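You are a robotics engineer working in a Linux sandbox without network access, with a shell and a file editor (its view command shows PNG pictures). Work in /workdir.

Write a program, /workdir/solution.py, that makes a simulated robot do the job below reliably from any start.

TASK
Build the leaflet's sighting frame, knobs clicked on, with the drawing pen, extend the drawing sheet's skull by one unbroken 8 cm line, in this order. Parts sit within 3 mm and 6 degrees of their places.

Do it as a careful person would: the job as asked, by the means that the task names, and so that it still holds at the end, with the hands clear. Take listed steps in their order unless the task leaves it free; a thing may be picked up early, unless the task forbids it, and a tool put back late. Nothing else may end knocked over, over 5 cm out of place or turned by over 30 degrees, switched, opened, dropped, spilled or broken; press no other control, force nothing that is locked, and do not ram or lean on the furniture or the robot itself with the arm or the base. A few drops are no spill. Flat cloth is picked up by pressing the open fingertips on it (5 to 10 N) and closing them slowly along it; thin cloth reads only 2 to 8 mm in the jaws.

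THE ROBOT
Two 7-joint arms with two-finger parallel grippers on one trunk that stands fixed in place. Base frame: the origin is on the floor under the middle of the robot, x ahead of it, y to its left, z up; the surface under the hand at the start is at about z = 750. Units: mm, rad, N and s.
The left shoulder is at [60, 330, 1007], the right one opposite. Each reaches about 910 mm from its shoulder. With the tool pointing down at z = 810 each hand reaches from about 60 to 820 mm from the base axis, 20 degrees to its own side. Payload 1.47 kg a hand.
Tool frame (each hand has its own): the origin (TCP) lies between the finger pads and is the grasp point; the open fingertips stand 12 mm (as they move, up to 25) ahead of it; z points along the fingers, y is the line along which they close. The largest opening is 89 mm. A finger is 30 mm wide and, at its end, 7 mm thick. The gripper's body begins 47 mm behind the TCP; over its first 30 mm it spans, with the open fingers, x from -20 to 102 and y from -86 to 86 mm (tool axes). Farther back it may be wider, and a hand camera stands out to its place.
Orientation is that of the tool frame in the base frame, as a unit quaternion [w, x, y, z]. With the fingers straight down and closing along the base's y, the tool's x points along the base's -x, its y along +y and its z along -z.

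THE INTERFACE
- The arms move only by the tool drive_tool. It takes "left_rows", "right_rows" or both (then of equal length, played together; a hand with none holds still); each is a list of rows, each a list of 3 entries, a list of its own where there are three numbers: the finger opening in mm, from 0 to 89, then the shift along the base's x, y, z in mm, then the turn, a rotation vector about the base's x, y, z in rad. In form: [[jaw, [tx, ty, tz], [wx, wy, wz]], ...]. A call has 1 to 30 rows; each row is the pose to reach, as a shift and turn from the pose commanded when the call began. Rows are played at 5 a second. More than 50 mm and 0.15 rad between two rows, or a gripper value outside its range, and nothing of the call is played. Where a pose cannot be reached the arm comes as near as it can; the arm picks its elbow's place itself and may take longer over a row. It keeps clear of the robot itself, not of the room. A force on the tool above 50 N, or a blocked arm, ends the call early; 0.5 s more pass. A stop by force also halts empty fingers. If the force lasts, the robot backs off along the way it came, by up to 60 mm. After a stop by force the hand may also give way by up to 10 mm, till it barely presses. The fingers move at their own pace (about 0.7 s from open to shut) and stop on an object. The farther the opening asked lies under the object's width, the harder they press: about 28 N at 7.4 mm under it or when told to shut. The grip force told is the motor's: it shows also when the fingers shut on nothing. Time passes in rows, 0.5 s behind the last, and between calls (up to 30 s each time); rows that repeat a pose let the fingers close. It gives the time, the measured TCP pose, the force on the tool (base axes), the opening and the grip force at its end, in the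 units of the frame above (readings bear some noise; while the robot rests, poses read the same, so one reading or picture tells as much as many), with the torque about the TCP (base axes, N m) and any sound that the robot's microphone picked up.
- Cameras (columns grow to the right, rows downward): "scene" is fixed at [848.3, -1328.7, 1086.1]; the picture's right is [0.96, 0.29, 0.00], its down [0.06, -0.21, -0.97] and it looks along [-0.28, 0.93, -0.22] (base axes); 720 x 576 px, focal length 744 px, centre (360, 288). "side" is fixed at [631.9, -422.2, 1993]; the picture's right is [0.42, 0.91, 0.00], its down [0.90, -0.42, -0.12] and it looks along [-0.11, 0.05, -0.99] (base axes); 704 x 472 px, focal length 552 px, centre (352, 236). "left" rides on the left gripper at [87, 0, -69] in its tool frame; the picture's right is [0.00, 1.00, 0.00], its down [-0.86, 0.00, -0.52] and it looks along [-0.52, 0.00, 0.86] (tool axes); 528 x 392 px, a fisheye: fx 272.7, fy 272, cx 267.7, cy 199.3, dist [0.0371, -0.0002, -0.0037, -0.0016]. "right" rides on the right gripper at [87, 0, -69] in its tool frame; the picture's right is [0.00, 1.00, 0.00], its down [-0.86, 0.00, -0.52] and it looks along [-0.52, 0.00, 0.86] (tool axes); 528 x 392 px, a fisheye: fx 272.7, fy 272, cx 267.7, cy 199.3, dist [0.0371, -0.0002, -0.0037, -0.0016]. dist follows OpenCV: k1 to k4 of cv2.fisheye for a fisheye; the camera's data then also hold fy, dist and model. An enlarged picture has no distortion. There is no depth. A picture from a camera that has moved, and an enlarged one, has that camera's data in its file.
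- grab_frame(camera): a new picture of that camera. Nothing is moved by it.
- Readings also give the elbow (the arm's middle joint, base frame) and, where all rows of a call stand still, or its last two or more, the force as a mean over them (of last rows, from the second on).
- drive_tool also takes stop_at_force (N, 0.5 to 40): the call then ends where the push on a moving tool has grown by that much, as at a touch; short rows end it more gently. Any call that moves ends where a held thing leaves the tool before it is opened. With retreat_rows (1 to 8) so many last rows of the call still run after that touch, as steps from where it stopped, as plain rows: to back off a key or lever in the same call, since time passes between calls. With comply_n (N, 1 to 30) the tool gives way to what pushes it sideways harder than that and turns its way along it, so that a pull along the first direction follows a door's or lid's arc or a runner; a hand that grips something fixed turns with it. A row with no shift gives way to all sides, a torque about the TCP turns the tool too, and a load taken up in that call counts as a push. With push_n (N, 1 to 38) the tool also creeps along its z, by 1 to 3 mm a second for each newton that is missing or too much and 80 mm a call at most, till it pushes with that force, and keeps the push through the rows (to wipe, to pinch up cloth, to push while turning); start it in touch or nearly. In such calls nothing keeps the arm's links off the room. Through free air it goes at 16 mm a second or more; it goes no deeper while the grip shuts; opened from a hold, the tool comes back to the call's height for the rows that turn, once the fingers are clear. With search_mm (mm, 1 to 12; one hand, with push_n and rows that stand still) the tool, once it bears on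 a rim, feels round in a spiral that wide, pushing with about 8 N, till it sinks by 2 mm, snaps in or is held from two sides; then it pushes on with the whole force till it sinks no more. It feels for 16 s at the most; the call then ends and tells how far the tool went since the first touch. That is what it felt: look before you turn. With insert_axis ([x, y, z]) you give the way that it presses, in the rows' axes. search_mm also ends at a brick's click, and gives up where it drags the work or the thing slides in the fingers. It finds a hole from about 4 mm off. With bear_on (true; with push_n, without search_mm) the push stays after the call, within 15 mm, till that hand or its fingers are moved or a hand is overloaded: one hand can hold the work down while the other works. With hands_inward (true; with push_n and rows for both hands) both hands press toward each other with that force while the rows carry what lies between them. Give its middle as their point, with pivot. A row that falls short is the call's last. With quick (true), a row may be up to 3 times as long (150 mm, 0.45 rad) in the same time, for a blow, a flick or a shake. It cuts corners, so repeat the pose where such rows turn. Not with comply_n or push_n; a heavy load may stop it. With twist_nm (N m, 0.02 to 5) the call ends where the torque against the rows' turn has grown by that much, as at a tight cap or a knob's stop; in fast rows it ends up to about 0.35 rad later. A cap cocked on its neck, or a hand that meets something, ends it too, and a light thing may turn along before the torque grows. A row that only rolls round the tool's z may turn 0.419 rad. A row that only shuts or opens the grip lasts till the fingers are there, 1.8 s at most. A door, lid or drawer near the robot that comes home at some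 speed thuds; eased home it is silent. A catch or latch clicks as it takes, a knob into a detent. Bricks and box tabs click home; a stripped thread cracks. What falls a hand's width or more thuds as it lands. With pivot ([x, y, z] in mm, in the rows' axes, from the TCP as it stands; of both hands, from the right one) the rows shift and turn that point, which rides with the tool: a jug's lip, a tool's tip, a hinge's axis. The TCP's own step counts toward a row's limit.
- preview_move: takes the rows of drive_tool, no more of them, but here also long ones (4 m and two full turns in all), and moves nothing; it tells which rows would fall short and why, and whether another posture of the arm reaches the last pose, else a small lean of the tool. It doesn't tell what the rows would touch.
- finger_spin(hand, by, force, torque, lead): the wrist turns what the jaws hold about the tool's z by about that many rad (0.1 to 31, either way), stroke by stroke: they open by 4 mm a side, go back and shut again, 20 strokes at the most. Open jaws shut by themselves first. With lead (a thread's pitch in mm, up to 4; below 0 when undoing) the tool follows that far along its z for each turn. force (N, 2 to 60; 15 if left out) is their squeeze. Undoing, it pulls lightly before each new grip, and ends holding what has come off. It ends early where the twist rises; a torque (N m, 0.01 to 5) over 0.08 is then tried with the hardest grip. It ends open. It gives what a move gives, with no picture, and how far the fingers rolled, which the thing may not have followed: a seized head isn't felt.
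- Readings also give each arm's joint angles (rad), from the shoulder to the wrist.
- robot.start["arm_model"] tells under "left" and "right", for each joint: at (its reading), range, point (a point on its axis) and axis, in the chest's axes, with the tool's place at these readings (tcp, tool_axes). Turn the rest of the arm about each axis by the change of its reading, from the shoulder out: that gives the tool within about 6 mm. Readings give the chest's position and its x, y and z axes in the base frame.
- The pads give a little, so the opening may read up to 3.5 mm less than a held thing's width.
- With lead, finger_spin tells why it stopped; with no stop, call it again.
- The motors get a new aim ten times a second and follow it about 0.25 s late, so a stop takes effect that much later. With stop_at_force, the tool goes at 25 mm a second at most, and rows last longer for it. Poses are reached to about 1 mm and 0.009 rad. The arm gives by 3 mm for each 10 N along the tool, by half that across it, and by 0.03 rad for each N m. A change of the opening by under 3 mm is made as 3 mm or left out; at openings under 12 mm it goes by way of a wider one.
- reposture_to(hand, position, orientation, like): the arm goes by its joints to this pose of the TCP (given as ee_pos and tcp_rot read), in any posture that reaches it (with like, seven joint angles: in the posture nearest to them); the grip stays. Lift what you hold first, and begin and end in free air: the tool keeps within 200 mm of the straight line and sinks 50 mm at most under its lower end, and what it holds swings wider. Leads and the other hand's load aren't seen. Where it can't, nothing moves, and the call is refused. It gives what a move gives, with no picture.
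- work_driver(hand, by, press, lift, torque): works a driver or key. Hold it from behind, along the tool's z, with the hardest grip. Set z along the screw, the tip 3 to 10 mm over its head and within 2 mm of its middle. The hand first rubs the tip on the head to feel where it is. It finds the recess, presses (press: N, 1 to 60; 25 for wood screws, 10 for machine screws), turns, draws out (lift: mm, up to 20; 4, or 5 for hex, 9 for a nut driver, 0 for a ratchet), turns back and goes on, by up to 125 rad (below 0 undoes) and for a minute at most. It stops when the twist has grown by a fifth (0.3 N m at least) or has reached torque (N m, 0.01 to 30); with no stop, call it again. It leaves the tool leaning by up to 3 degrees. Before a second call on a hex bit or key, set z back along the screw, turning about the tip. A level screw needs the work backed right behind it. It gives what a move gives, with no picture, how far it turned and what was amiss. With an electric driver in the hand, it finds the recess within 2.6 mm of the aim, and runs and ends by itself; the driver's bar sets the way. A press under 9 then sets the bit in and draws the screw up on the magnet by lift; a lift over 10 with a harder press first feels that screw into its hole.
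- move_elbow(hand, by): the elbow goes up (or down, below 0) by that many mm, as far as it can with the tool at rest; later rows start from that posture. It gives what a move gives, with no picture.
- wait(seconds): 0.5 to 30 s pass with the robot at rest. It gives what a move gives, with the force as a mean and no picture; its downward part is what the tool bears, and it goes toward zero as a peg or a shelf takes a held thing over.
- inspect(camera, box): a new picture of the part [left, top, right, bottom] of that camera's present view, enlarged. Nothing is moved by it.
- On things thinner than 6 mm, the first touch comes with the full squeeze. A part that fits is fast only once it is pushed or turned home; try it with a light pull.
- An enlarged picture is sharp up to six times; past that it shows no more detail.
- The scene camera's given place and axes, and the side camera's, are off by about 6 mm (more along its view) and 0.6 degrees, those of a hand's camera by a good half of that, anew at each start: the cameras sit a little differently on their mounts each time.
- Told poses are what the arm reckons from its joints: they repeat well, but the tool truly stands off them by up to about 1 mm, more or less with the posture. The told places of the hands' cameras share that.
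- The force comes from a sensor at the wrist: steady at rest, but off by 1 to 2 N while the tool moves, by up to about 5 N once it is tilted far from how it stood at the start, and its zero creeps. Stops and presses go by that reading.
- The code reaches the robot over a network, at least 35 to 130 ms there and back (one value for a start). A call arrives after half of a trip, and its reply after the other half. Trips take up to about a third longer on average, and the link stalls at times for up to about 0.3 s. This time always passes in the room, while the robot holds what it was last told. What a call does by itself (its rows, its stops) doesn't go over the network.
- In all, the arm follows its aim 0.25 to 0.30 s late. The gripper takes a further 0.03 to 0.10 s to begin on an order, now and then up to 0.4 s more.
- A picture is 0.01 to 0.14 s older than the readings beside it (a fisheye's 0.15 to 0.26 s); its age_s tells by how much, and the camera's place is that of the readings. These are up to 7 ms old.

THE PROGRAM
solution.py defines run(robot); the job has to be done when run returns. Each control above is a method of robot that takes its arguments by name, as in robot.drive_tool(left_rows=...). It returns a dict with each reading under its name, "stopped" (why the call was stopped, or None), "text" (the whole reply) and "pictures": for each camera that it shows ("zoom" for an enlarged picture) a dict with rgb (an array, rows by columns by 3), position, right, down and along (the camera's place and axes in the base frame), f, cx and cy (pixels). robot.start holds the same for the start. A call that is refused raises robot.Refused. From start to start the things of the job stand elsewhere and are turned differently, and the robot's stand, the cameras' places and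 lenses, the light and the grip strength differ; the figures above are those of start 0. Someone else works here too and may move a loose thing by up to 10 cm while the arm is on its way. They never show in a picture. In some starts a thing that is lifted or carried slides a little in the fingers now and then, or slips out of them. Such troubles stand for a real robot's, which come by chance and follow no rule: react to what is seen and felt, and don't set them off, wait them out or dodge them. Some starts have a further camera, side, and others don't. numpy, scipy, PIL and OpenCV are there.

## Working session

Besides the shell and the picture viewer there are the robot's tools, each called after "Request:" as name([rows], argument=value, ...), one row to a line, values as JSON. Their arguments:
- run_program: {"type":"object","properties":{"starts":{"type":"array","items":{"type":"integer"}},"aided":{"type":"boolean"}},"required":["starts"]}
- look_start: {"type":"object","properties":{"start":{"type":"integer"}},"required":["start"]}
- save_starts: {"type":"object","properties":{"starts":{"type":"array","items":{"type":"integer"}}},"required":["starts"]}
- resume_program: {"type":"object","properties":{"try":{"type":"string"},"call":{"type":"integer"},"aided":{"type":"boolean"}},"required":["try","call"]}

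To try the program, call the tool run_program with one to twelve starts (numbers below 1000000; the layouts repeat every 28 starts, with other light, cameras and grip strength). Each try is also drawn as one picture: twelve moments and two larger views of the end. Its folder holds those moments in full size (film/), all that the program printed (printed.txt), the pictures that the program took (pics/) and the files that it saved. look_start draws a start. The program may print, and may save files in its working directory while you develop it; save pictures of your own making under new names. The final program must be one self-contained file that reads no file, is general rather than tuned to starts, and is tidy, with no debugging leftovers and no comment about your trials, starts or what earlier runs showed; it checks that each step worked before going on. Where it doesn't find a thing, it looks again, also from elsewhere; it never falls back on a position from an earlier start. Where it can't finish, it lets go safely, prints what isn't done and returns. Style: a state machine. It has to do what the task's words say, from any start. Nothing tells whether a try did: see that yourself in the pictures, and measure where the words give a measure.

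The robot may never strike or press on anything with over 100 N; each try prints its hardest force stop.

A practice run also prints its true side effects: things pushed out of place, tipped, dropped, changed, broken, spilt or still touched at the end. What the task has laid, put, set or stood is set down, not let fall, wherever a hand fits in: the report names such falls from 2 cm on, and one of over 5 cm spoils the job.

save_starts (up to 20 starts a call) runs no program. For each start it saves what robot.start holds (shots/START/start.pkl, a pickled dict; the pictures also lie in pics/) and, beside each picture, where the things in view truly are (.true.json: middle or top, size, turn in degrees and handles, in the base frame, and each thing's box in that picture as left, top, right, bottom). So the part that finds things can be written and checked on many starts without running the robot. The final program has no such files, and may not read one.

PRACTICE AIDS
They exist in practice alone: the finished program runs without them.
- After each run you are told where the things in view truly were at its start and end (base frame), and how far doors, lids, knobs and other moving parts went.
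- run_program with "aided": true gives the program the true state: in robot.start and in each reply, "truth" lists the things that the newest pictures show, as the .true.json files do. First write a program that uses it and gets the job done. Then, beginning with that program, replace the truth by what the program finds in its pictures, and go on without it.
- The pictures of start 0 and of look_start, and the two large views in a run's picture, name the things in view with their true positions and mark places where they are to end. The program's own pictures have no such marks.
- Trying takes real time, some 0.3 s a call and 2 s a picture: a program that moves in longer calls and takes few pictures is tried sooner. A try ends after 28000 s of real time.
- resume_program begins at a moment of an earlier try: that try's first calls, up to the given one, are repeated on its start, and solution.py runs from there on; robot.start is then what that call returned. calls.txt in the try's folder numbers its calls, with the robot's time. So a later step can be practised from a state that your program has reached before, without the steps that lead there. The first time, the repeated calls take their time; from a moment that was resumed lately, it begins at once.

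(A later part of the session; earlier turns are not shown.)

```bash
cd /workdir && cat src/e_search.py src/g_bench.py
```

```text
# ---------------------------------------------------------------------------- coarse search

class TopView:
    """A picture laid out on level planes round a point of the table."""

    def __init__(self, shot, centre, reach, cell):
        self.shot, self.cell = shot, cell
        self.half = int(reach / cell) + 1
        steps = np.arange(-self.half, self.half + 1) * cell
        self.grid = np.stack(np.meshgrid(centre[0] + steps, centre[1] + steps), -1)

    def colours(self, z):
        """The colours on the plane at height z, and where it is in view."""
        points = np.dstack([self.grid, np.full(self.grid.shape[:2], z)])
        pixels = self.shot.project(points)
        return self.shot.sample(pixels), self.shot.sees_pixels(pixels)


class OutlineSearch(TopView):
    """Slides a thing's outline, and its colour if it has one, over a picture, up to `reach` from a point."""

    DIRECTIONS = 12

    def __init__(self, shot, thing, centre, reach, cell):
        super().__init__(shot, centre, reach + 1.3 * max(norm(thing.shape.points)) + 8 * cell, cell)
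        self.thing, self.centre, self.steps = thing, centre, int(reach / cell)
        self.core = thing.lattice((-0.45, 0.45)) if thing.colour else np.zeros((0, 3))
        self.planes = {}

    def plane(self, z):
        """For each direction, how clearly the colour changes that way and not across; last, its likeness.  In %."""
        if z not in self.planes:
            colours, seen = self.colours(z)
            logs = cv2.GaussianBlur(np.log(colours + 10), (0, 0), 1.2)
            dx, dy = (np.gradient(logs, axis=k) for k in (1, 0))
            xx, xy, yy = (dx * dx).sum(2), (dx * dy).sum(2), (dy * dy).sum(2)
            change = np.array([np.sqrt(np.abs(x * x * xx + 2 * x * y * xy + y * y * yy))
                               for x, y, _ in circle(2 * self.DIRECTIONS)[:self.DIRECTIONS].tolist()])
            change = np.maximum(change - np.roll(change, self.DIRECTIONS // 2, axis=0), 0)
            layers = [*change / (change + 0.05), likeness(colours, self.thing.colour or STEEL)]
            self.planes[z] = np.rint(100 * np.where(seen, layers, np.float32(0.2))).astype(np.uint8)
        return self.planes[z]

    def scores(self, T, rows, columns):
        """How well the picture shows the thing when its pose T is shifted by these many cells."""
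        eye = self.shot.eye - self.cell * np.array([columns.mean(), rows.mean(), 0])
        points, along, _ = self.thing.shape.edges(apply(inverse(T), eye))
        pick = slice(None, None, max(1, len(points) // 60))
        across = np.cross(along[pick] @ T[:3, :3].T, apply(T, points[pick]) - eye)
        layers = np.rint(np.arctan2(across[:, 1], across[:, 0]) / np.pi * self.DIRECTIONS).astype(int)
        layers = [*layers % self.DIRECTIONS, *[-1] * len(self.core)]
        points = apply(T, np.vstack([points[pick], self.core]))
        ray, levels = points - eye, np.round(points[:, 2] / 4) * 4
        spots = points + ray * ((levels - points[:, 2]) / ray[:, 2])[:, None]
        firsts = np.rint((spots - self.centre)[:, :2] / self.cell).astype(int) + self.half + (columns[0], rows[0])
        firsts = np.clip(firsts, 0, len(self.grid) - np.array([len(columns), len(rows)]))
        cuts = [self.plane(z)[k, j:j + len(rows), i:i + len(columns)] for z, k, (i, j) in zip(levels, layers, firsts)]
        outline, core = cuts[:len(across)], cuts[len(across):]
        match = np.mean(outline, 0) / 100 if outline else np.zeros((len(rows), len(columns)))
        return match * (np.sqrt(np.mean(core, 0) / 100) if core else 1)

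    def best(self, rest, yaws, count, tiles=1):
        """The best poses, with their scores, for a shape that rests as in `rest` on the centre's level.

        A tall shape looks different across the picture and needs more than one tile.
        """
        poses = [flat(*self.centre, yaw) @ rest for yaw in yaws]
        bands = np.array_split(np.arange(-self.steps, self.steps + 1), tiles)
        scores = np.array([np.block([[self.scores(T, rows, columns) for columns in bands] for rows in bands])
                           for T in poses])
        top = scores.max(0)
        peaks = np.argwhere(top == cv2.dilate(top, np.ones((9, 9))))
        return [(top[j, i], shifted(poses[scores[:, j, i].argmax()], [*(np.array([i, j]) - self.steps) * self.cell, 0]))
                for j, i in peaks[np.argsort(-top[tuple(peaks.T)])[:count]]]


def search_colour(shot, tint, size, around, reach, count=4):
    """Points near `around`, at its height, where a spot under `size` wide stands out in a tint.

    `tint` weighs the logarithms of red, green and blue.
    """
    view = TopView(shot, around, reach, 1.5)
    colours, seen = view.colours(around[2])
    spot = cv2.GaussianBlur(np.log(colours + 10) @ np.float32(tint), (0, 0), 2.5)
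    r = int(size / 2 / view.cell)
    spot = seen * (spot - cv2.dilate(spot, cv2.circle(np.zeros((2 * r + 1,) * 2, np.uint8), (r, r), r, 1)))
    peaks = np.argwhere((spot == cv2.dilate(spot, np.ones((r, r)))) & (spot > 0.18))
    peaks = peaks[np.argsort(-spot[tuple(peaks.T)])[:count]]
    return [np.r_[view.grid[j, i], around[2]] for j, i in peaks]


class InkView(TopView):
    """A top view of the drawing sheet: where there is paper, and how dark the lines on it are."""

    def __init__(self, shot, centre, reach, others):
        super().__init__(shot, centre, reach, 0.4)
        colours, seen = self.colours(SHEET_Z)
        coarse = np.dstack([self.grid, np.full(seen.shape, SHEET_Z)])[::4, ::4]
        free = cv2.resize(shot.sees(coarse, others).astype(np.uint8), seen.shape, interpolation=cv2.INTER_NEAREST)
        seen = cv2.erode(free & seen, disc(15), borderValue=0) > 0
        blank = cv2.medianBlur(colours.astype(np.uint8), 31).astype(np.float32)
        grey = blank.mean(2)
        white = (blank[..., 0] < 1.4 * blank[..., 2]) & (grey > 0.5 * np.percentile(grey, 95))
        self.paper = seen & (cv2.erode(white.astype(np.uint8), disc(15)) > 0)
        self.no_paper = seen & ~self.paper
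        self.ink = self.paper * (1 - cv2.GaussianBlur(colours.mean(2), (0, 0), 1.0) / np.maximum(grey, 1))

    def at(self, image, points):
        """The values of one of the view's images at points of the sheet; 0 outside the view."""
        cells = ((points[..., :2] - self.grid[0, 0]) / self.cell).astype(np.float32)
        return cv2.remap(image.astype(np.float32), cells, None, cv2.INTER_LINEAR)

    @cached_property
    def sketch(self):
        """The points of the largest drawing in view."""
        grain = np.median(np.abs(self.ink[self.paper])) if self.paper.any() else 0
        labels = cv2.connectedComponents((self.ink > max(0.03, 6 * grain)).astype(np.uint8))[1]
        lines = ((np.bincount(labels.ravel()) > 25)[labels] & (labels > 0)).astype(np.uint8)
        labels = cv2.connectedComponents(cv2.dilate(lines, disc(28)))[1] * lines
        sizes = np.bincount(labels[labels > 0], minlength=2)
        points = self.grid[labels == max(1, sizes.argmax())]
        return np.column_stack([points, np.full(len(points), SHEET_Z)])

    def shows_all(self):
        """Whether there is a sketch with paper in view all round it, so that none of it can be hidden."""
        return len(self.sketch) > 1500 and self.at(self.paper, self.sketch[::10, None] + 5 * circle(8)).min() > 0.5

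    def follow(self, start, end):
        """How far toward `end` the ink runs from `start` without a gap; None if too much is hidden."""
        if self.at(self.paper, strip(start, end, 0, 6)).min() < 0.5:
            return None
        ink = self.ink > 0.1
        labels = cv2.connectedComponents(cv2.dilate(ink.astype(np.uint8), disc(1)))[1] * ink
        points = self.grid[ink & np.isin(labels, labels[norm(self.grid - start[:2]) < 7])]
        return max((np.r_[point, SHEET_Z] for point in points), key=lambda point: point @ (end - start), default=start)


def strip(start, end, spare, half_width):
    """A grid of points along a line, row by row across it, but for `spare` mm at either end."""
    along = unit(end - start)
    middle = start + np.arange(spare, norm(end - start) - spare, 0.3)[:, None] * along
    return middle[:, None] + np.arange(-half_width, half_width, 0.2)[:, None] * np.cross(UP, along)


def loose_end(sketch):
    """The point where a stroke of a sketch ends in the open, and its heading there."""
    def openness(point):
        near = (sketch - point)[norm(sketch - point) < 18, :2]
        return norm(near.mean(0)) - 3 * np.sqrt(eigvalsh(np.cov(near.T, bias=True))[0])

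    end = max(sketch[::2], key=openness)
    return end, unit(end - sketch[norm(sketch - end) < 12].mean(0))


def disc(radius):
    return cv2.getStructuringElement(cv2.MORPH_ELLIPSE, (2 * radius + 1,) * 2)


# ---------------------------------------------------------------------------- the bench

class Bench:
    """Where everything on the table is believed to be."""

    def __init__(self):
        self.table = Thing('table', None, [upright(1500, 1500, 30)], flat(0, 0, TABLE_Z - 30))
        self.shoulders = Thing('shoulders', None, [flat(60, y, 0) @ upright(70, 70, 330) for y in (-330, 330)],
                               flat(0, 0, TABLE_Z))
        self.board = Thing('board', plate_shape(180, 115, 18), board_solids())
        self.base = Thing('base', base_shape(), [upright(100, 75, 22)])
        self.leaflet = Thing('leaflet', leaflet_shape(), [
            upright(210, 97, 3), beam((0, -96, 0), (0, 40, 268), 16, 212), solid((-160, -40, 0), (160, 97, 200))])
        self.helper = Thing('helping hand', None, [])
        self.pen = drawing_pen()
        self.parts = [*kit(), self.pen]

    def things(self, *but):
        fixtures = self.table, self.shoulders, self.board, self.base, self.leaflet, self.helper
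        return [thing for thing in (*fixtures, *self.parts) if thing.pose is not None and thing not in but]

    def obstacles(self, *but):
        return np.array([thing.pose @ box for thing in self.things(*but) for box in thing.solids])

    def screens(self, *but):
        """The things that may hide something from a camera."""
        return [(thing.pose, thing.shape) for thing in self.things(*but) if thing.shape]

    def covers(self, plate, point):
        return np.all(np.abs(apply(inverse(plate.pose), point)[:2]) < np.diag(plate.solids[0])[:2])

    def level(self, point):
        """The height of the table, board or base at a point."""
        return TABLE_Z + max([0, *(2 * plate.solids[0][2, 2] for plate in (self.board, self.base)
                                   if self.covers(plate, point))])

    def riders(self, plate):
        return [part for part in self.parts
                if part.pose is not None and plate.pose is not None and self.covers(plate, part.pose[:3, 3])]

    def move(self, plate, T):
        """Note where a large thing is, together with the parts that are on it."""
        for part in self.riders(plate):
            part.pose = T @ inverse(plate.pose) @ part.pose
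        plate.pose = T

    def backing(self, plate, T, shots, screens):
        """How well pictures show a large thing in the pose T and the parts on it, as far as these are in view."""
        group = [(T @ inverse(plate.pose) @ thing.pose, thing.shape) for thing in (plate, *self.riders(plate))]
        fits = [best_fit(shots, shape, [P], JUST_PLACED, screens + group[:k] + group[k + 1:])
                for k, (P, shape) in enumerate(group)]
        return sum(fit.support * fit.in_view for fit in fits) / (sum(fit.in_view for fit in fits) + 0.1)

    def seat(self, part):
        return self.base.pose @ pose(part.seat)

    def fit_seated(self, part, shot, screens=(), tilts=(0.0,)):
        """Fit a seated upright to a picture of its top, trying these tilts outward along the frame."""
        poses = [self.seat(part) @ pose(turn=(0, tilt * np.sign(part.seat[0]), 0)) for tilt in tilts]
        others = [*self.screens(part), *screens]
        return max((fit_shape([(shot, part.shape)], T, LEANING, pose(apply(T, part.top)), others) for T in poses),
                   key=lambda fit: fit.support - 2 * lean_of(fit.pose))

    def lean(self, part, shot, screens=(), tilts=(0.0,)):
        """How far a picture shows the top of a seated upright off its place."""
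        found = self.fit_seated(part, shot, screens, tilts)
        return apply(found.pose - self.seat(part), part.top) * (1, 1, 0) * (found.support > GOOD_FIT)

    def known_places(self, part):
        """The poses that a part has in its place on the board, on its way down to its seat and on the top rail."""
        if not part.slot:
            return []
        over_seat = [raised(self.seat(part), dz) for dz in range(0, part.entry + 10, 12)]
        on_rail = [self.seat(part) @ flat(-np.sign(part.seat[0]) * x, 0, 0)
                   for x in range(16, 140, 8) if part.name == 'knob']
        return [self.board.pose @ pose(part.slot), *over_seat, *on_rail]

    def free_spots(self, part, near):
        """Points of the bare table, well apart and with room round them, the roomiest and nearest first."""
        others, found = self.obstacles(part, self.table), []
        spots = [np.array([x, y, TABLE_Z]) for x in TABLE_FRONT + np.arange(60, 241, 30) for y in range(-420, 621, 40)]
        rooms = [(spot, gaps(pose(spot) @ upright(part.size, part.size, 150), others).min()) for spot in spots]
        for spot, room in sorted(rooms, key=lambda pair: norm(pair[0] - near[:3, 3]) - 8 * pair[1]):
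            if room > 15 and all(norm(spot - other) > 100 for other in found):
                found.append(spot)
        return found


def corners(thing, T=None):
    return apply(thing.pose if T is None else T, thing.lattice((-1, 1)))


def pivot(part, T):
    """A level frame in the middle of a part that is in the pose T."""
    return pose(apply(T, part.middle))


def both_ends(part, T):
    """A part's pose, and its pose upside down if that looks the same; a round one is spun so that y lies level."""
    poses = [T, T @ pose(2 * part.middle, (np.pi, 0, 0))][:1 + part.flips]
    return [P @ pose(turn=UP * np.arctan2(-P[2, 1], -P[2, 0]) * (part.turns == ROUND)) for P in poses]


def is_near(part, T, distance):
    """Whether a part is in the pose T, give or take its symmetry, `distance` and 5 degrees."""
    apart = min((inverse(T) @ P for P in both_ends(part, part.pose)), key=lean_of)
    twist = 0 if part.turns == ROUND else wrap(yaw_of(apart), 2 * np.pi / part.turns)
    offset = (apply(apart, part.middle) - part.middle) * (1, 1, 0.75)
    return norm(offset) < distance and max(lean_of(apart), abs(twist)) < np.radians(5)


def swung_poses(shot, part, tool, T):
    """Poses between the pads in which a picture from the side may show a part that was held in the pose T."""
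    plane = tool @ pose((0, 0, 12), (-np.pi / 2 * np.sign(apply(inverse(tool), shot.eye)[1]), 0, 0))
    back, pads = inverse(plane), plane @ solid((-14, -12, -1), (14, 14, 1))
    rest = shifted(back @ T, -apply(back @ T, part.middle) * (1, 1, 0))
    view = Shot(shot.picture, back @ shot.camera, back @ shot.tool, shot.opening)
    search = OutlineSearch(view, part, 0 * UP, part.size + 12, min(1.5, part.size / 30))
    poses = (plane @ P for _, P in search.best(rest, np.arange(0, 2 * np.pi, min(0.2, 3 / part.size)), 100))
    return [P for P in poses if gaps(P @ np.array(part.solids), pads).min() < 0][:12]


def fit_held(side, own, part, T):
    """Fit a held part, last seen in the pose T, to a picture from the side and one from its own hand."""
    fingers, fits = [(own.tool, finger_blocks(own.opening))], []
    for guess in [*swung_poses(side, part, own.tool, T), *(raised(T, -slide) for slide in (0, 5, 10))]:
        frame = shifted(own.tool, apply(guess, part.middle) - own.tool[:3, 3])
        fit = fit_shape([(side, part.shape), (own, part.edge_on or part.shape)], guess, SWUNG, frame, fingers)
        fits.append(Fit(min(both_ends(part, fit.pose), key=lean_of), fit.support, fit.weakest, 2 * fit.in_view))
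    return max(fits, key=lambda fit: fit.support + fit.evidence - norm(apply(fit.pose - T, part.middle)) / 200)


SEARCH_REACH = 150.0


def set_on(part, T, point):
    """A part, turned as in the pose T, with its middle over a point and its underside level with it."""
    return shifted(T, point - [*apply(T, part.middle)[:2], apply(T, part.shape.points)[:, 2].min()])


def outline_guesses(shot, part, spot, reach, bench):
    """Poses round a spot of the table in which a picture may show a part, the likeliest first."""
    cell = min(1.5, (reach + part.size) / 60)
    search, found = OutlineSearch(shot, part, spot + 9 * UP, reach, cell), []
    for rest in (*part.rests, *part.leans):
        rest = set_on(part, rest, 0 * UP)
        tiles = 1 if corners(part, rest)[:, 2].max() * reach < 5000 else 3
        step = 7 if part.turns == ROUND and abs(rest[2, 2]) > 0.99 else min(0.3, 5 / part.size)
        for score, T in search.best(rest, np.arange(0, 2 * np.pi, step), 3, tiles):
            ray = apply(T, part.middle) - shot.eye
            floors = {bench.level(apply(T, part.middle)), min(map(bench.level, corners(part, T)))}
            found += [(score, shifted(T, ray / ray[2] * (floor - TABLE_Z - 9))) for floor in floors]
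    return [T for _, T in sorted(found, key=lambda guess: -guess[0])]


def tone_of(shots, part, T, others):
    """How well the pictures show a part's colour where it would be in the pose T."""
    core = apply(T, part.lattice((-0.5, 0, 0.5)))
    seen = [shot.sample(shot.project(core)[None])[0][shot.sees(core, others)] for shot in shots]
    return np.mean([likeness(np.median(colours, 0), part.colour) for colours in seen if len(colours)] or [0])


def facing(point, eye):
    """A frame at a point whose z axis points at the eye."""
    return pose(point, np.pi * unit(UP + unit(eye - point)))


def fit_loose(shots, part, T, bench):
    """Fit a part that may rest anyhow, from a guess that is least sure along the first picture's view."""
    frame, others = facing(apply(T, part.middle), shots[0].eye), bench.screens(bench.board, bench.base)
    fit = fit_shape([(shot, part.shape) for shot in shots], T, ANYHOW, frame, others)
    fit.tone = tone_of(shots, part, fit.pose, others)
    return fit


def knob_scores(shot, knob, poses, others):
    """How well a picture shows a knob's brass and its dark bore in each of some poses, give or take 3 mm."""
    centre, steps = apply(poses[0], knob.holds[0]), np.arange(-18, 18.1, 0.5)
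    plane = apply(facing(centre, shot.eye), np.stack(np.meshgrid(steps, steps, 0), -1)[:, :, 0])
    logs = np.log(shot.sample(shot.project(plane), shot.smooth) + 10)
    around, core = np.median(logs[[0, -1]], (0, 1)), np.median(logs[25:-25, 25:-25], (0, 1))
    share, dark = (logs - around) @ knob.tint / max((core - around) @ knob.tint, 0.2), (core - logs)[..., 1]
    brass = np.clip(4 * share - 1.6, -1.0 * (dark > -0.35), 1)      # a highlight counts for nothing
    signs = np.float32(np.dstack([brass, np.clip(2 * dark - 1, -1, 1.4)]) * shot.sees(plane, others)[..., None])
    scores = []
    for back in map(inverse, poses):
        eye, rays = apply(back, shot.eye), (plane[6:-6, 6:-6] - shot.eye) @ back[:3, :3].T
        bore = (norm(eye * rays[..., 2:] - rays * eye[2]) < 4.2 * rays[..., 2])
        parts = np.float32(np.dstack([knob.shape.hides(eye + 1.3 * rays, eye), bore]))
        scores.append(cv2.matchTemplate(signs, parts, cv2.TM_CCORR).max())
    return np.array(scores)


def knob_pose(shots, knob, T, bench):
    """How a knob near the pose T rests.  Its edges fit at any tilt, as it is nearly a ball, so its colours decide."""
    poses = [flat(*apply(T, knob.holds[0]), yaw) @ rest @ inverse(pose(knob.holds[0]))
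             for rest in (*knob.rests, *knob.leans) for yaw in np.radians(range(0, 360, 10))]
    others = bench.screens(bench.board, bench.base)
    T = poses[sum(knob_scores(shot, knob, poses, others) for shot in shots).argmax()]
    return fit_shape([(shot, knob.shape) for shot in shots], T, JUST_PLACED, pivot(knob, T), others).pose


def guess_poses(shots, part, spot, reach, bench, hints):
    """The poses, round a spot of the table or near one of the hints, in which two pictures best show a part."""
    fits = [fit_loose(order, part, T, bench) for order in (shots, shots[::-1])
            for T in outline_guesses(order[0], part, spot, reach, bench)[:20]]
    fits = [fit for fit in fits if gaps(pivot(part, fit.pose) @ upright(1, 1, 1), bench.obstacles()).min() > 0
            and gaps(fit.pose @ np.array(part.solids), bench.obstacles()).min() > -9]
    fits += [fit_loose(shots, part, T, bench) for T in hints]
    distinct = []
    for fit in sorted(fits, key=lambda fit: -fit.evidence):
        if all(norm(apply(fit.pose, part.middle) - apply(other.pose, part.middle)) > 15 for other in distinct):
            distinct.append(fit)
    if distinct and part.name == 'knob' and reach < SEARCH_REACH:
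        distinct[0].pose = knob_pose(shots, part, distinct[0].pose, bench)
    return distinct


def settled(part, T, bench):
    """A fitted pose, right way up; where it is about to stand or lie on a top, made to do just that."""
    T = min(both_ends(part, T), key=lean_of)
    middle = apply(T, part.middle)
    if lean_of(T) < max(2 / part.size, np.radians(part.rights + 1)):
        T = flat(*middle - part.middle, yaw_of(T))
    lowest = min(apply(T, part.shape.points), key=lambda point: point[2] - bench.level(point))
    gap = lowest[2] - bench.level(lowest)
    return raised(T, -gap) if abs(gap) < 2.5 else T


def square(centre, half):
    return centre + half * np.array([(1, 1, 0), (1, -1, 0), (-1, 1, 0), (-1, -1, 0)])


def best_fit(shots, shape, guesses, prior, others=()):
    fits = [fit_shape([(shot, shape) for shot in shots], T, prior, others=others) for T in guesses]
    return max(fits, key=lambda fit: fit.support)
```

```bash
cd /workdir && cat src/h_plan.py
```

```text
# ---------------------------------------------------------------------------- planning

JAW_PLAY = 14.0         # how much wider than a part the jaws open to take it
TIGHT_PLAY = 8.0        # the same for a part that lies, and for letting go
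WIDE_OPEN = 88.0
HOVER = 22.0            # how far over the frame a part is held while it is lined up
RISE = 70.0             # how far over a part the hand stops to look at it
STAND_OFF = 40.0        # how much of the way from there goes along the fingers
CURL = 13.0             # how high the edge of a paper may stand; all but the fingers stays above that
EASY_REACH = 600.0      # how far ahead of the robot
PITCHES = (0.0, 0.15, -0.15, 0.35, -0.35, 0.6, -0.6, 0.85, -0.85, 1.1, -1.1)
MEETING_POINTS = [(400, 0, 960), (400, 130, 900), (380, -110, 990)]


def over(T):
    """Where the hand stops to look before it goes to T."""
    return raised(backed(T, STAND_OFF), RISE - STAND_OFF)


def strain(arm, T, rise, opening, obstacles):
    """How awkward it is to get between T and `rise` over it; infinite if impossible."""
    hand = T @ hand_solids(opening)
    body_low = (hand[:6, 2, 3] - np.abs(hand[:6, 2, :3]).sum(1)).min()
    if T[2, 2] > 0.3 or body_low < TABLE_Z + CURL or gaps(hand, obstacles).min() < 0.5:
        return np.inf
    postures = []
    for dz in (rise, 0):
        postures.append(arm.model.solve(raised(T, dz)))
        if postures[-1] is None:
            return np.inf
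    path = [flat(0, 0, dz) @ hand for dz in np.arange(15, rise + 15, 15)]
    path += [P @ hand_solids(opening) for P in (backed(T, STAND_OFF), over(T)) if rise and T[2, 2] > -0.99]
    room = gaps(np.concatenate([*path, arm.model.solids(postures[-1], opening)]), obstacles)
    if room.min() < 0.5:
        return np.inf
    return (2 * np.exp(-room / 8).sum() + 3 * np.exp(-min(map(arm.model.margin, postures)) / 0.15)
            + 0.03 * norm(turn_between(arm.aim, T)))


def turned_poses(T, turns):
    return [T @ pose(turn=UP * 2 * np.pi * k / turns) for k in range(turns)]


def easiest(arm, poses, grip, rise, opening, obstacles):
    """Of several poses of a part, the one that is easiest to come down to, with its strain."""
    strains = [(T, strain(arm, T @ grip, rise, opening, obstacles)) for T in poses]
    return min(strains, key=lambda pair: pair[1], default=(None, np.inf))


def outlook(arm, point, distance, obstacles, slant=0 * UP, bearing=(0.1, 0, 0)):
    """A tool pose from which the camera looks down at a point, or None.

    `slant` moves the camera off the vertical; `bearing` turns the point off the picture's middle.
    """
    inward = unit((arm.shoulder - point) * (1, 1, 0))
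    for lean in np.arange(0, 1.3, 0.25):
        back = unit(UP + slant + lean * inward)
        camera = pose(point + distance * back, np.pi * unit(UP + back)) @ pose(turn=(np.pi, 0, 0))
        poses = [T @ inverse(pose(turn=bearing)) for T in turned_poses(camera, 8)]
        T, cost = easiest(arm, poses, inverse(arm.mount), 0, WIDE_OPEN, obstacles)
        if cost < 1.5:
            return T @ inverse(arm.mount)
    return None


def two_outlooks(arm, points, distance, bench, slant):
    """Tool poses that show points from two sides, with little in the way; none if there are no two."""
    centre, obstacles = points.mean(0), bench.obstacles()
    goals = [outlook(arm, centre, distance, obstacles, slant + side) for side in (0 * UP, *0.5 * circle(6))]

    def back(T):
        return unit((T @ arm.mount)[:3, 3] - centre)

    def hidden(T):
        eye = centre + distance * back(T)
        shares = [shape.hides(apply(inverse(P), points), apply(inverse(P), eye)) for P, shape in bench.screens()]
        return np.any(shares, axis=0).mean() + 0.3 * norm(back(T) - unit(UP + slant))

    goals = sorted((T for T in goals if T is not None), key=hidden)
    return next(([goals[0], T] for T in goals[1:] if norm(back(T) - back(goals[0])) > 0.3), [])


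def within_reach(arm, T):
    """The posture for T, drawn toward the shoulder as far as it takes to be reached."""
    inward = unit((arm.shoulder - T[:3, 3]) * (1, 1, 0))
    postures = (arm.model.solve(shifted(T, distance * inward)) for distance in range(0, 200, 20))
    return next((joints for joints in postures if joints is not None), None)


def find_route(arm, goal, obstacles):
    """Two postures: the hand goes straight to the first, by the joints to the second, then straight to the goal.

    Where it can, it leaves room for its load to slide and swing down.
    """
    carried = np.array([*hand_solids(max(arm.opening, arm.jaw)), *arm.load()])

    def straight_is_clear(end, posture, room):
        via = arm.model.forward(posture)[0]
        steps = np.linspace(end, via, 2 + int(norm((via - end)[:3, 3]) / 15))
        needed = np.minimum(gaps(end @ carried, obstacles) - 1, room)
        return np.all(gaps([T @ carried for T in steps], obstacles) >= needed)

    def swept(posture, hang):
        T = arm.model.forward(posture)[0]
        return [*arm.model.solids(posture, 0)[-2:], *T @ carried, pose(T[:3, 3]) @ upright(10, 10, -hang)]

    heights = np.arange(min(arm.aim[2, 3], goal[2, 3]), 1250, 20)
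    for room, hang, back, z in product((8, 0), (arm.hang(), 1), (0, 100), heights):
        vias = (backed(T, back) for T in (arm.aim, goal))
        first, second = (within_reach(arm, at_height(T, max(z, T[2, 3]))) for T in vias)
        first = arm.joints if first is None else first
        if (second is not None and gaps([swept(q, hang) for q in np.linspace(first, second, 40)], obstacles).min() > 20
                and straight_is_clear(arm.aim, first, room) and straight_is_clear(goal, second, room)):
            return first, second
    raise Blocked(f'there is no free way for the {arm.side} arm')


# ---------------------------------------------------------------------------- choosing a grip

@dataclass
class Way:
    """How a part gets from where it is to where it goes next."""
    starts: list                    # its equivalent poses; once an arm is chosen, the best alone
    grip: np.ndarray                # the tool in its frame
    width: float
    play: float
    cost: float
    arm: Arm = None
    end: np.ndarray = None
    purpose: str = 'lay'            # or 'seat', 'present', 'drag', 'tip up', 'draw' or 'put back'
    backstop: np.ndarray = None     # for tipping up: where the other hand stands
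    path: list = ()                 # and the poses that the tool goes through; for drawing: the line's ends


def present_hold(arm):
    """The way in which a hand has its part now."""
    return Way([arm.tool @ arm.held], inverse(arm.held), arm.opening, TIGHT_PLAY, 0, arm)


def stands(T):
    return lean_of(T) < 0.35


def standing_picks(part, T):
    return [Way(turned_poses(P, part.turns), grip, part.width, JAW_PLAY, 0.1 * rank)
            for P in both_ends(part, T) if stands(P) for rank, grip in enumerate(part.grips)]


def low_grip(point, depth, width, yaw, pitch, roll):
    """A tool pose with `point` between the pads, whose lowest corners reach `depth` under it."""
    slope = abs(np.sin(pitch))
    aside = max(0.0, 15 - depth / (2 * slope + 1e-6))
    behind = (depth - (16 - aside) * slope) / np.cos(pitch)
    return hand_down(point, yaw, pitch, roll) @ pose((np.sign(pitch) * aside, 0, behind - fingertip(width)))


def grips_across(part, T, hold, side, pitch):
    """Picks across a part in the pose T at one of its holds, the deepest and squarest first."""
    half, axes = np.diag(part.solids[0])[:3], T[:3, :3].T
    across, upward = sorted(np.delete([0, 1, 2], np.argmax(half + UP)), key=lambda k: abs(axes[k, 2]) + half[k] // 30)
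    across, rolls = (1, (0.0, 0.08, -0.08, 0.15, -0.15)) if part.turns == ROUND else (across, (0.0,))
    closing, width = side * axes[across], 2 * half[across]
    starts = turned_poses(T, part.turns) if abs(T[2, 2]) > 0.999 else [T]
    for share, roll in product((1.0, 0.75, 0.5), rolls):
        depth = share * (min(half[upward], 10) - 1.2 - abs(roll) * (width / 2 + TIGHT_PLAY / 2 + 7.5))
        tool = low_grip(apply(T, hold), depth, width, np.arctan2(-closing[0], closing[1]), pitch,
                        roll + np.arcsin(closing[2]))
        if depth > 1.4:
            yield Way(starts, inverse(T) @ tool, width, TIGHT_PLAY, 1.5 - share + 0.8 * abs(pitch) + 5 * abs(roll))


def loose_picks(part, T, obstacles):
    """For each hold and slant of the hand, the best pick that is clear of the part's own shape and of obstacles."""
    def is_clear(way):
        hand = way.grip @ hand_solids(way.width + way.play)
        return gaps(hand, part.solids).min() > 0.5 and any(gaps(P @ hand, obstacles).min() > 0.5 for P in way.starts)

    found = []
    for P, (rank, hold), side, pitch in product(both_ends(part, T), enumerate(part.holds), (1, -1), PITCHES):
        way = next(filter(is_clear, grips_across(part, P, hold, side, pitch)), None)
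        if way and (P[2, 2] > -0.5 or not part.flips):
            found.append(replace(way, cost=way.cost + 0.2 * rank))
    return found


def reachable(ways, arms, obstacles):
    """The picks that an arm can make, the easiest first.  The first arm is preferred."""
    found = []
    for (rank, arm), way in product(enumerate(arms), ways):
        start, cost = easiest(arm, way.starts, way.grip, RISE, way.width + way.play, obstacles)
        if cost < np.inf:
            found.append(replace(way, starts=[start], arm=arm, cost=way.cost + cost + 0.3 * rank))
    return sorted(found, key=lambda way: way.cost)


def best_way(ways, ends, rise, obstacles, purpose='lay'):
    """Of the reachable picks, the best that also reaches one of the poses `ends`; else None."""
    best = None
    for way in ways:
        if best and way.cost > best.cost - 0.3:
            break
        shut = way.grip @ hand_solids(way.width)
        open_ends = [T for T in ends if gaps(T @ shut, obstacles).min() > 0]
        end, cost = easiest(way.arm, open_ends, way.grip, rise, way.width + TIGHT_PLAY, obstacles)
        if way.cost + cost < (best.cost if best else np.inf):
            best = replace(way, end=end, cost=way.cost + cost, purpose=purpose)
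    return best


def poses_on(spots, part, rests):
    """A part over each of the spots in each of the rests, turned all ways."""
    return [flat(*spot, yaw) @ set_on(part, rest, 0 * UP)
            for spot in spots for rest in rests for yaw in np.arange(8) * np.pi / 4]


class Planner:
    """Finds the next way for a part of the frame.  Its plans take reachable picks and give a way or None."""

    def __init__(self, bench, part, T, arms):
        self.bench, self.part, self.pose, self.both = bench, part, T, arms
        self.arms = [arm for arm in arms if not arm.part]
        self.around = bench.obstacles(part)                     # in the way of taking it
        self.obstacles = bench.obstacles(part, bench.helper)    # and of putting it down
        self.rests = [P for rest in part.rests for P in turned_poses(rest, 1 if part.turns == ROUND else 2)]

    def seats_from(self, T):
        return self.to_seat(reachable(standing_picks(self.part, T), self.both, self.obstacles))

    @cached_property
    def spots(self):
        """Free spots of the table from which the part, once it stands there, can be seated."""
        return [spot for spot in self.bench.free_spots(self.part, self.pose)[:7] if self.seats_from(pose(spot))][:4]

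    @cached_property
    def on_base(self):
        """The poses in which it can stand on the base, before the frame, and be seated from there."""
        bench, part = self.bench, self.part
        T = bench.base.pose @ pose((0, -30, 22))
        is_free = gaps(T @ np.array(part.solids), bench.obstacles(part, bench.base)).min() > 15
        return turned_poses(T, part.turns) if is_free and self.seats_from(T) else []

    def way(self):
        """A way to the part's seat; else one that stands it up; else one to where that can be done."""
        part, T = self.part, self.pose
        return (self.to_seat(reachable(standing_picks(part, T), self.arms, self.around)) or self.onward(T)
                or self.to_lie(self.picks(T)))

    def way_from(self, hold, keep):
        """A way on for a held part: to its seat if the hold is one to `keep`, else to where it is taken anew."""
        plans = [self.to_seat, self.to_stand, self.to_other_hand, self.to_lie][0 if keep else 1:]
        return next(filter(None, (plan([hold]) for plan in plans)), None)

    def picks(self, T):
        ways = standing_picks(self.part, T) + loose_picks(self.part, T, self.around)
        return reachable(ways, self.arms, self.around)

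    def onward(self, T):
        ways = self.picks(T)
        if stands(T):
            return self.to_seat(ways) or self.to_stand(ways) or self.to_other_hand(ways)
        if self.part.rights:
            return self.to_stand(ways) or self.to_seat(ways)
        return self.to_seat(ways) or self.to_other_hand(ways) or self.to_stand(ways)

    def to_seat(self, ways):
        seats = turned_poses(raised(self.bench.seat(self.part), self.part.fall), self.part.turns)
        return best_way(ways, seats, lift_off(self.part), self.obstacles, 'seat')

    def to_stand(self, ways):
        """Stand the part on the bare table, or else on the base, unless it is too thin for that."""
        if not self.part.rests:
            return None
        on_table = poses_on(self.spots, self.part, tipped({0, self.part.rights}))
        return best_way(ways, on_table, RISE, self.obstacles) or best_way(ways, self.on_base, RISE, self.obstacles)

    def to_other_hand(self, ways):
        """Hold the part up, upright, for the other hand to take it on from there."""
        part, ends = self.part, poses_on(MEETING_POINTS, self.part, [STANDING])
        takes = [T @ grip @ hand_solids(part.width + JAW_PLAY)
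                 for T in turned_poses(STANDING, part.turns) for grip in part.grips]
        ways = [way for way in ways if self.bench.helper.pose is None and any(
            gaps(way.grip @ hand_solids(way.width + way.play), take).min() > 2 for take in takes)]
        for plan, way in product((self.to_seat, self.to_stand), ways[:12]):
            giver, taker, opening = way.arm, self.both[way.arm is self.both[0]], way.width + TIGHT_PLAY
            costs = [sum(strain(giver, backed(T @ way.grip, back), 0, opening, self.obstacles) for back in (0, 90))
                     for T in ends]
            for T in [ends[k] for k in np.argsort(costs)[:6] if costs[k] < 3]:
                around = np.array([*self.obstacles, *giver.model.solids(giver.model.solve(T @ way.grip), opening + 4)])
                if plan(reachable(standing_picks(part, T), [taker], around)):
                    return replace(way, end=T, purpose='present')
        return None

    def to_lie(self, ways):
        """Lay the part on the bare table where it can be taken onward."""
        moves = (best_way(ways, [T], RISE, self.obstacles) for T in poses_on(self.spots, self.part, self.rests))
        return next((way for way in moves if way and self.onward(way.end)), None)


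def over_bare_table(arm, bench):
    """A pose from which the hand can lower its load, however that hangs, onto the bare table; or None."""
    poses = [hand_down(spot + 50 * UP, yaw, pitch) for spot in bench.free_spots(arm.part, arm.tool)
             for yaw in np.arange(8) * np.pi / 4 for pitch in (0.0, 0.3, 0.6, 0.9)]
    costs = [strain(arm, T, arm.hang(), arm.opening + TIGHT_PLAY, bench.obstacles()) + 3 * T[2, 2] for T in poses]
    return raised(poses[np.argmin(costs)], arm.hang() - 30) if min(costs, default=np.inf) < np.inf else None


def fingertips_on(point, heading):
    """Poses of the closed hand that touch a point with the fingertips' front edge, and how far they reach back."""
    yaw, tip = np.arctan2(heading[1], heading[0]), fingertip(0)
    level = [(hand_down(point - lead * heading + tip * UP, yaw + turn), 2 * lead)
             for turn, lead in ((0, 12), (np.pi, 12), (np.pi / 2, 5), (-np.pi / 2, 5))]
    leaning = [(hand_down(point, yaw + turn, pitch) @ pose((np.sign(pitch) * 15, 0, -tip)), 5)
               for turn in np.arange(8) * np.pi / 4 for pitch in (0.4, -0.4, 0.75)]
    return level + leaning


def plan_drag(bench, part, arms):
    """A stroke of the closed fingertips on top of a part that draws it into the open; None if there is none.

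    A part that rolls falls behind the fingertips, which limits the stroke.
    """
    T, obstacles, ways = part.pose, bench.obstacles(part), []
    points = apply(T, part.lattice(np.linspace(-1, 1, 9)))
    foot = points[points[:, 2].argmin()]
    for heading, far in product(circle(16), (20, 42)):
        rooms = np.array([gaps(shifted(T, step * heading) @ np.array(part.solids), obstacles)
                          for step in np.linspace(0, far, 4)])
        ahead = foot + (far + 10) * heading
        if np.any(rooms < np.minimum(rooms[0], 2) - 1) or bench.level(ahead) < bench.level(foot):
            continue
        crowding = 10 * np.exp(-rooms[-1] / 20).sum() - far / 40
        crowding += 40 * np.exp((TABLE_FRONT - ahead[0]) / 50) + max(0, ahead[0] - EASY_REACH) / 3
        rolls = (part.turns == ROUND) * norm(np.cross(T[:3, 2], heading))
        for hold in apply(T, part.holds[:3]):
            top = np.r_[hold[:2], points[norm(points[:, :2] - hold[:2]) < 18, 2].max() + 1]
            for tool, span in fingertips_on(top, heading):
                cost = crowding + max(0, rolls * far / 2 - span) / 4 + tool[2, 2]
                ways.append(Way([T], inverse(T) @ tool, 0, 0, cost, end=shifted(T, far * heading)))
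    strokes = (best_way(reachable([way], arms, obstacles), [way.end], RISE, obstacles, 'drag')
               for way in sorted(ways, key=lambda way: way.cost))
    return next(filter(None, strokes), None)


def lift_off(part):
    """How far the hand rises from a part's seat to be clear of the frame."""
    return max(60, part.entry + HOVER - part.fall)


# ---------------------------------------------------------------------------- tipping up the pane
# A lying pane is wider than the jaws.  One sprung fingertip pushes it against the other hand and swings its edge up.
# Let go from there, it sinks onto the second finger, which by then reaches under it.

TIPPING_JAW = 58.0
SLACK = 4.0             # between the pane and the hand behind it


def hinges(part, T):
    """For each edge of a lying plate, a frame just outside its middle, with x across the plate, and the span."""
    half, normal = np.diag(part.solids[0]), T[:3, 1] * np.sign(T[2, 1])
    for axis, side in product((2, 0), (1, -1)):
        across = side * T[:3, axis]
        hinge = pose(apply(T, part.middle) - (half[axis] + SLACK) * across)
        hinge[:3, :3] = np.column_stack([across, np.cross(normal, across), normal])
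        yield hinge, 2 * half[axis]


def tipping_path(hinge, span, side):
    """The tool's poses from before the free edge to the grip on it, and how they move the plate."""
    hand, slope = hand_down(0 * UP, side * np.pi / 2), np.arcsin(hinge[2, 0])
    finger = hand @ pose((0, -side * (TIPPING_JAW / 2 + 7), -fingertip(TIPPING_JAW)))

    def tilted(tilt):
        return hinge @ pose(turn=(0, slope - tilt, 0))

    def at_edge(tilt, lean, gap):
        return tilted(tilt) @ pose((span + gap, 0, -1), (0, tilt + lean, 0)) @ finger

    stages = [*np.linspace((slope, -0.02, SLACK + 7), (slope, -0.02, -4), 5),
              *np.linspace((slope, -0.02, -8), (1.15, 1.0, -6), 17), *np.linspace((1.15, 1.0, -2), (1.15, 1.0, 11), 4)]
    grip = tilted(0.8) @ pose((span - 2, 0, 0), (0, np.pi / 2, 0)) @ hand
    return [*(at_edge(*stage) for stage in stages), grip], tilted(0.8) @ pose((-SLACK, 0, 0)) @ inverse(hinge)


def backstops(hinge, bench):
    """Poses of the closed hand with the side of its fingertips at a hinge."""
    yaw = yaw_of(hinge)
    foot = apply(flat(*hinge[:3, 3], yaw), (-15, 0, -8))
    foot[2] = max(foot[2], bench.level(foot) + 1)
    return [hand_down(foot, yaw, 0.0, roll) @ pose((0, 7.5 * np.sign(roll), -fingertip(0)))
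            for roll in (0.0, 0.3, -0.3, 0.55, -0.55)]


def plan_tipping(bench, part, T, arms):
    """The easiest way for both hands to tip up a plate that lies in the pose T; None if there is none."""
    obstacles, ways = bench.obstacles(part), []
    for (hinge, span), (arm, other), side in product(hinges(part, T), (arms, arms[::-1]), (1, -1)):
        path, swing = tipping_path(hinge, span, side)
        cost = span / 30 - 5 * hinge[2, 0] + 10 * abs(hinge[2, 1]) + strain(arm, path[0], RISE, TIPPING_JAW, obstacles)
        for P in path[5::5]:
            cost += cost < np.inf and strain(arm, P, 0, TIPPING_JAW, obstacles) / 3
        postures = [arm.model.solve(P) for P in path[::5]] if cost < np.inf else []
        if postures and np.abs(np.diff(postures, axis=0)).max() < 1:
            around = np.vstack([obstacles, *(arm.model.solids(joints, TIPPING_JAW) for joints in postures[:3])])
            backstop, extra = easiest(other, backstops(hinge, bench), np.eye(4), RISE, 0, around)
            ways.append(Way([T], inverse(swing @ T) @ path[-1], part.width, JAW_PLAY, cost + extra / 3, arm, swing @ T,
                            'tip up', backstop, path))
    return min((way for way in ways if way.cost < np.inf), key=lambda way: way.cost, default=None)


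# ---------------------------------------------------------------------------- the line

LINE_LENGTH = 85.0      # the first few mm of it lie on the sketch


def plan_lines(sketch, view):
    """Lines that carry on from just inside a sketch's loose end over blank paper, the least bent first."""
    end, heading = loose_end(sketch)
    lines = []
    for bend in sorted(np.arange(-1.2, 1.21, 0.2), key=abs):
        joint = sketch[norm(sketch - end) < 5 + 3 * abs(bend)].mean(0)
        start, finish = joint + np.outer((-3, LINE_LENGTH - 3), apply(pose(turn=UP * bend), heading))
        crosses = norm(strip(start, finish, 10, 0.2)[::5, :1] - sketch[::4]).min() < 3
        if not crosses and not view.at(view.no_paper, strip(start, finish, -8, 8)).any():
            lines.append((start, finish))
    return lines


def plan_stroke(hold, lines, obstacles):
    """The way along the best of the lines with a hold on the pen; None if none can be drawn.

    The pen is drawn nearly along the jaws' closing line: across it, it would swivel in the pads.
    """
    best, least = None, np.inf
    for rank, (start, end) in enumerate(lines):
        for T in turned_poses(pose(start), 48):
            askew = norm(np.cross((T @ hold.grip)[:3, 1], unit(end - start)))
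            cost = hold.cost + 0.1 * rank + 4 * askew
            if askew < 0.4 and cost < least:
                cost += sum(strain(hold.arm, shifted(T, far) @ hold.grip, 30, hold.width, obstacles)
                            for far in (0, end - start))
                if cost < least:
                    best, least = replace(hold, end=T, cost=cost, purpose='draw', path=(start, end)), cost
    return best


class PenPlanner(Planner):
    """Finds the next way for the pen: to one of the lines or, once that is drawn, back to its place `home`."""

    def __init__(self, bench, T, arms, home, lines, drawn):
        super().__init__(bench, bench.pen, T, arms)
        self.home, self.lines, self.plan = home, lines, self.to_home if drawn else self.to_write
        self.spots = [np.r_[apply(home, bench.pen.middle)[:2] - (nearer, 0), SHEET_Z + 2] for nearer in (50, 100)]
        self.rests = [home]

    def way(self):
        return self.onward(self.pose) or self.to_lie(self.picks(self.pose))

    def way_from(self, hold, keep):
        plans = [self.plan, self.to_lie, self.to_home][0 if keep else 1:]
        return next(filter(None, (plan([hold]) for plan in plans)), None)

    def onward(self, T):
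        return self.plan(self.picks(T))

    def to_write(self, ways):
        """Until the lines are known, any hold will do, but one that can stand the pen up in its place is better."""
        if self.lines:
            strokes = filter(None, (plan_stroke(way, self.lines, self.obstacles) for way in ways))
            return min(islice(strokes, 4), key=lambda way: way.cost, default=None)
        upright = turned_poses(flat(*self.home[:2, 3], SHEET_Z), 24)
        return (best_way(ways, upright, 30, self.obstacles, 'draw')
                or next((replace(way, end=upright[0], purpose='draw') for way in ways), None))

    def to_home(self, ways):
        """Lay the pen back; where the hold does not reach its place, a little higher or nearer."""
        ends = (turned_poses(shifted(self.home, (-nearer, 0, up)), 36) for nearer in (0, 15, 30) for up in (2.4, 6))
        return next(filter(None, (best_way(ways, poses, RISE, self.obstacles, 'put back') for poses in ends)), None)
```

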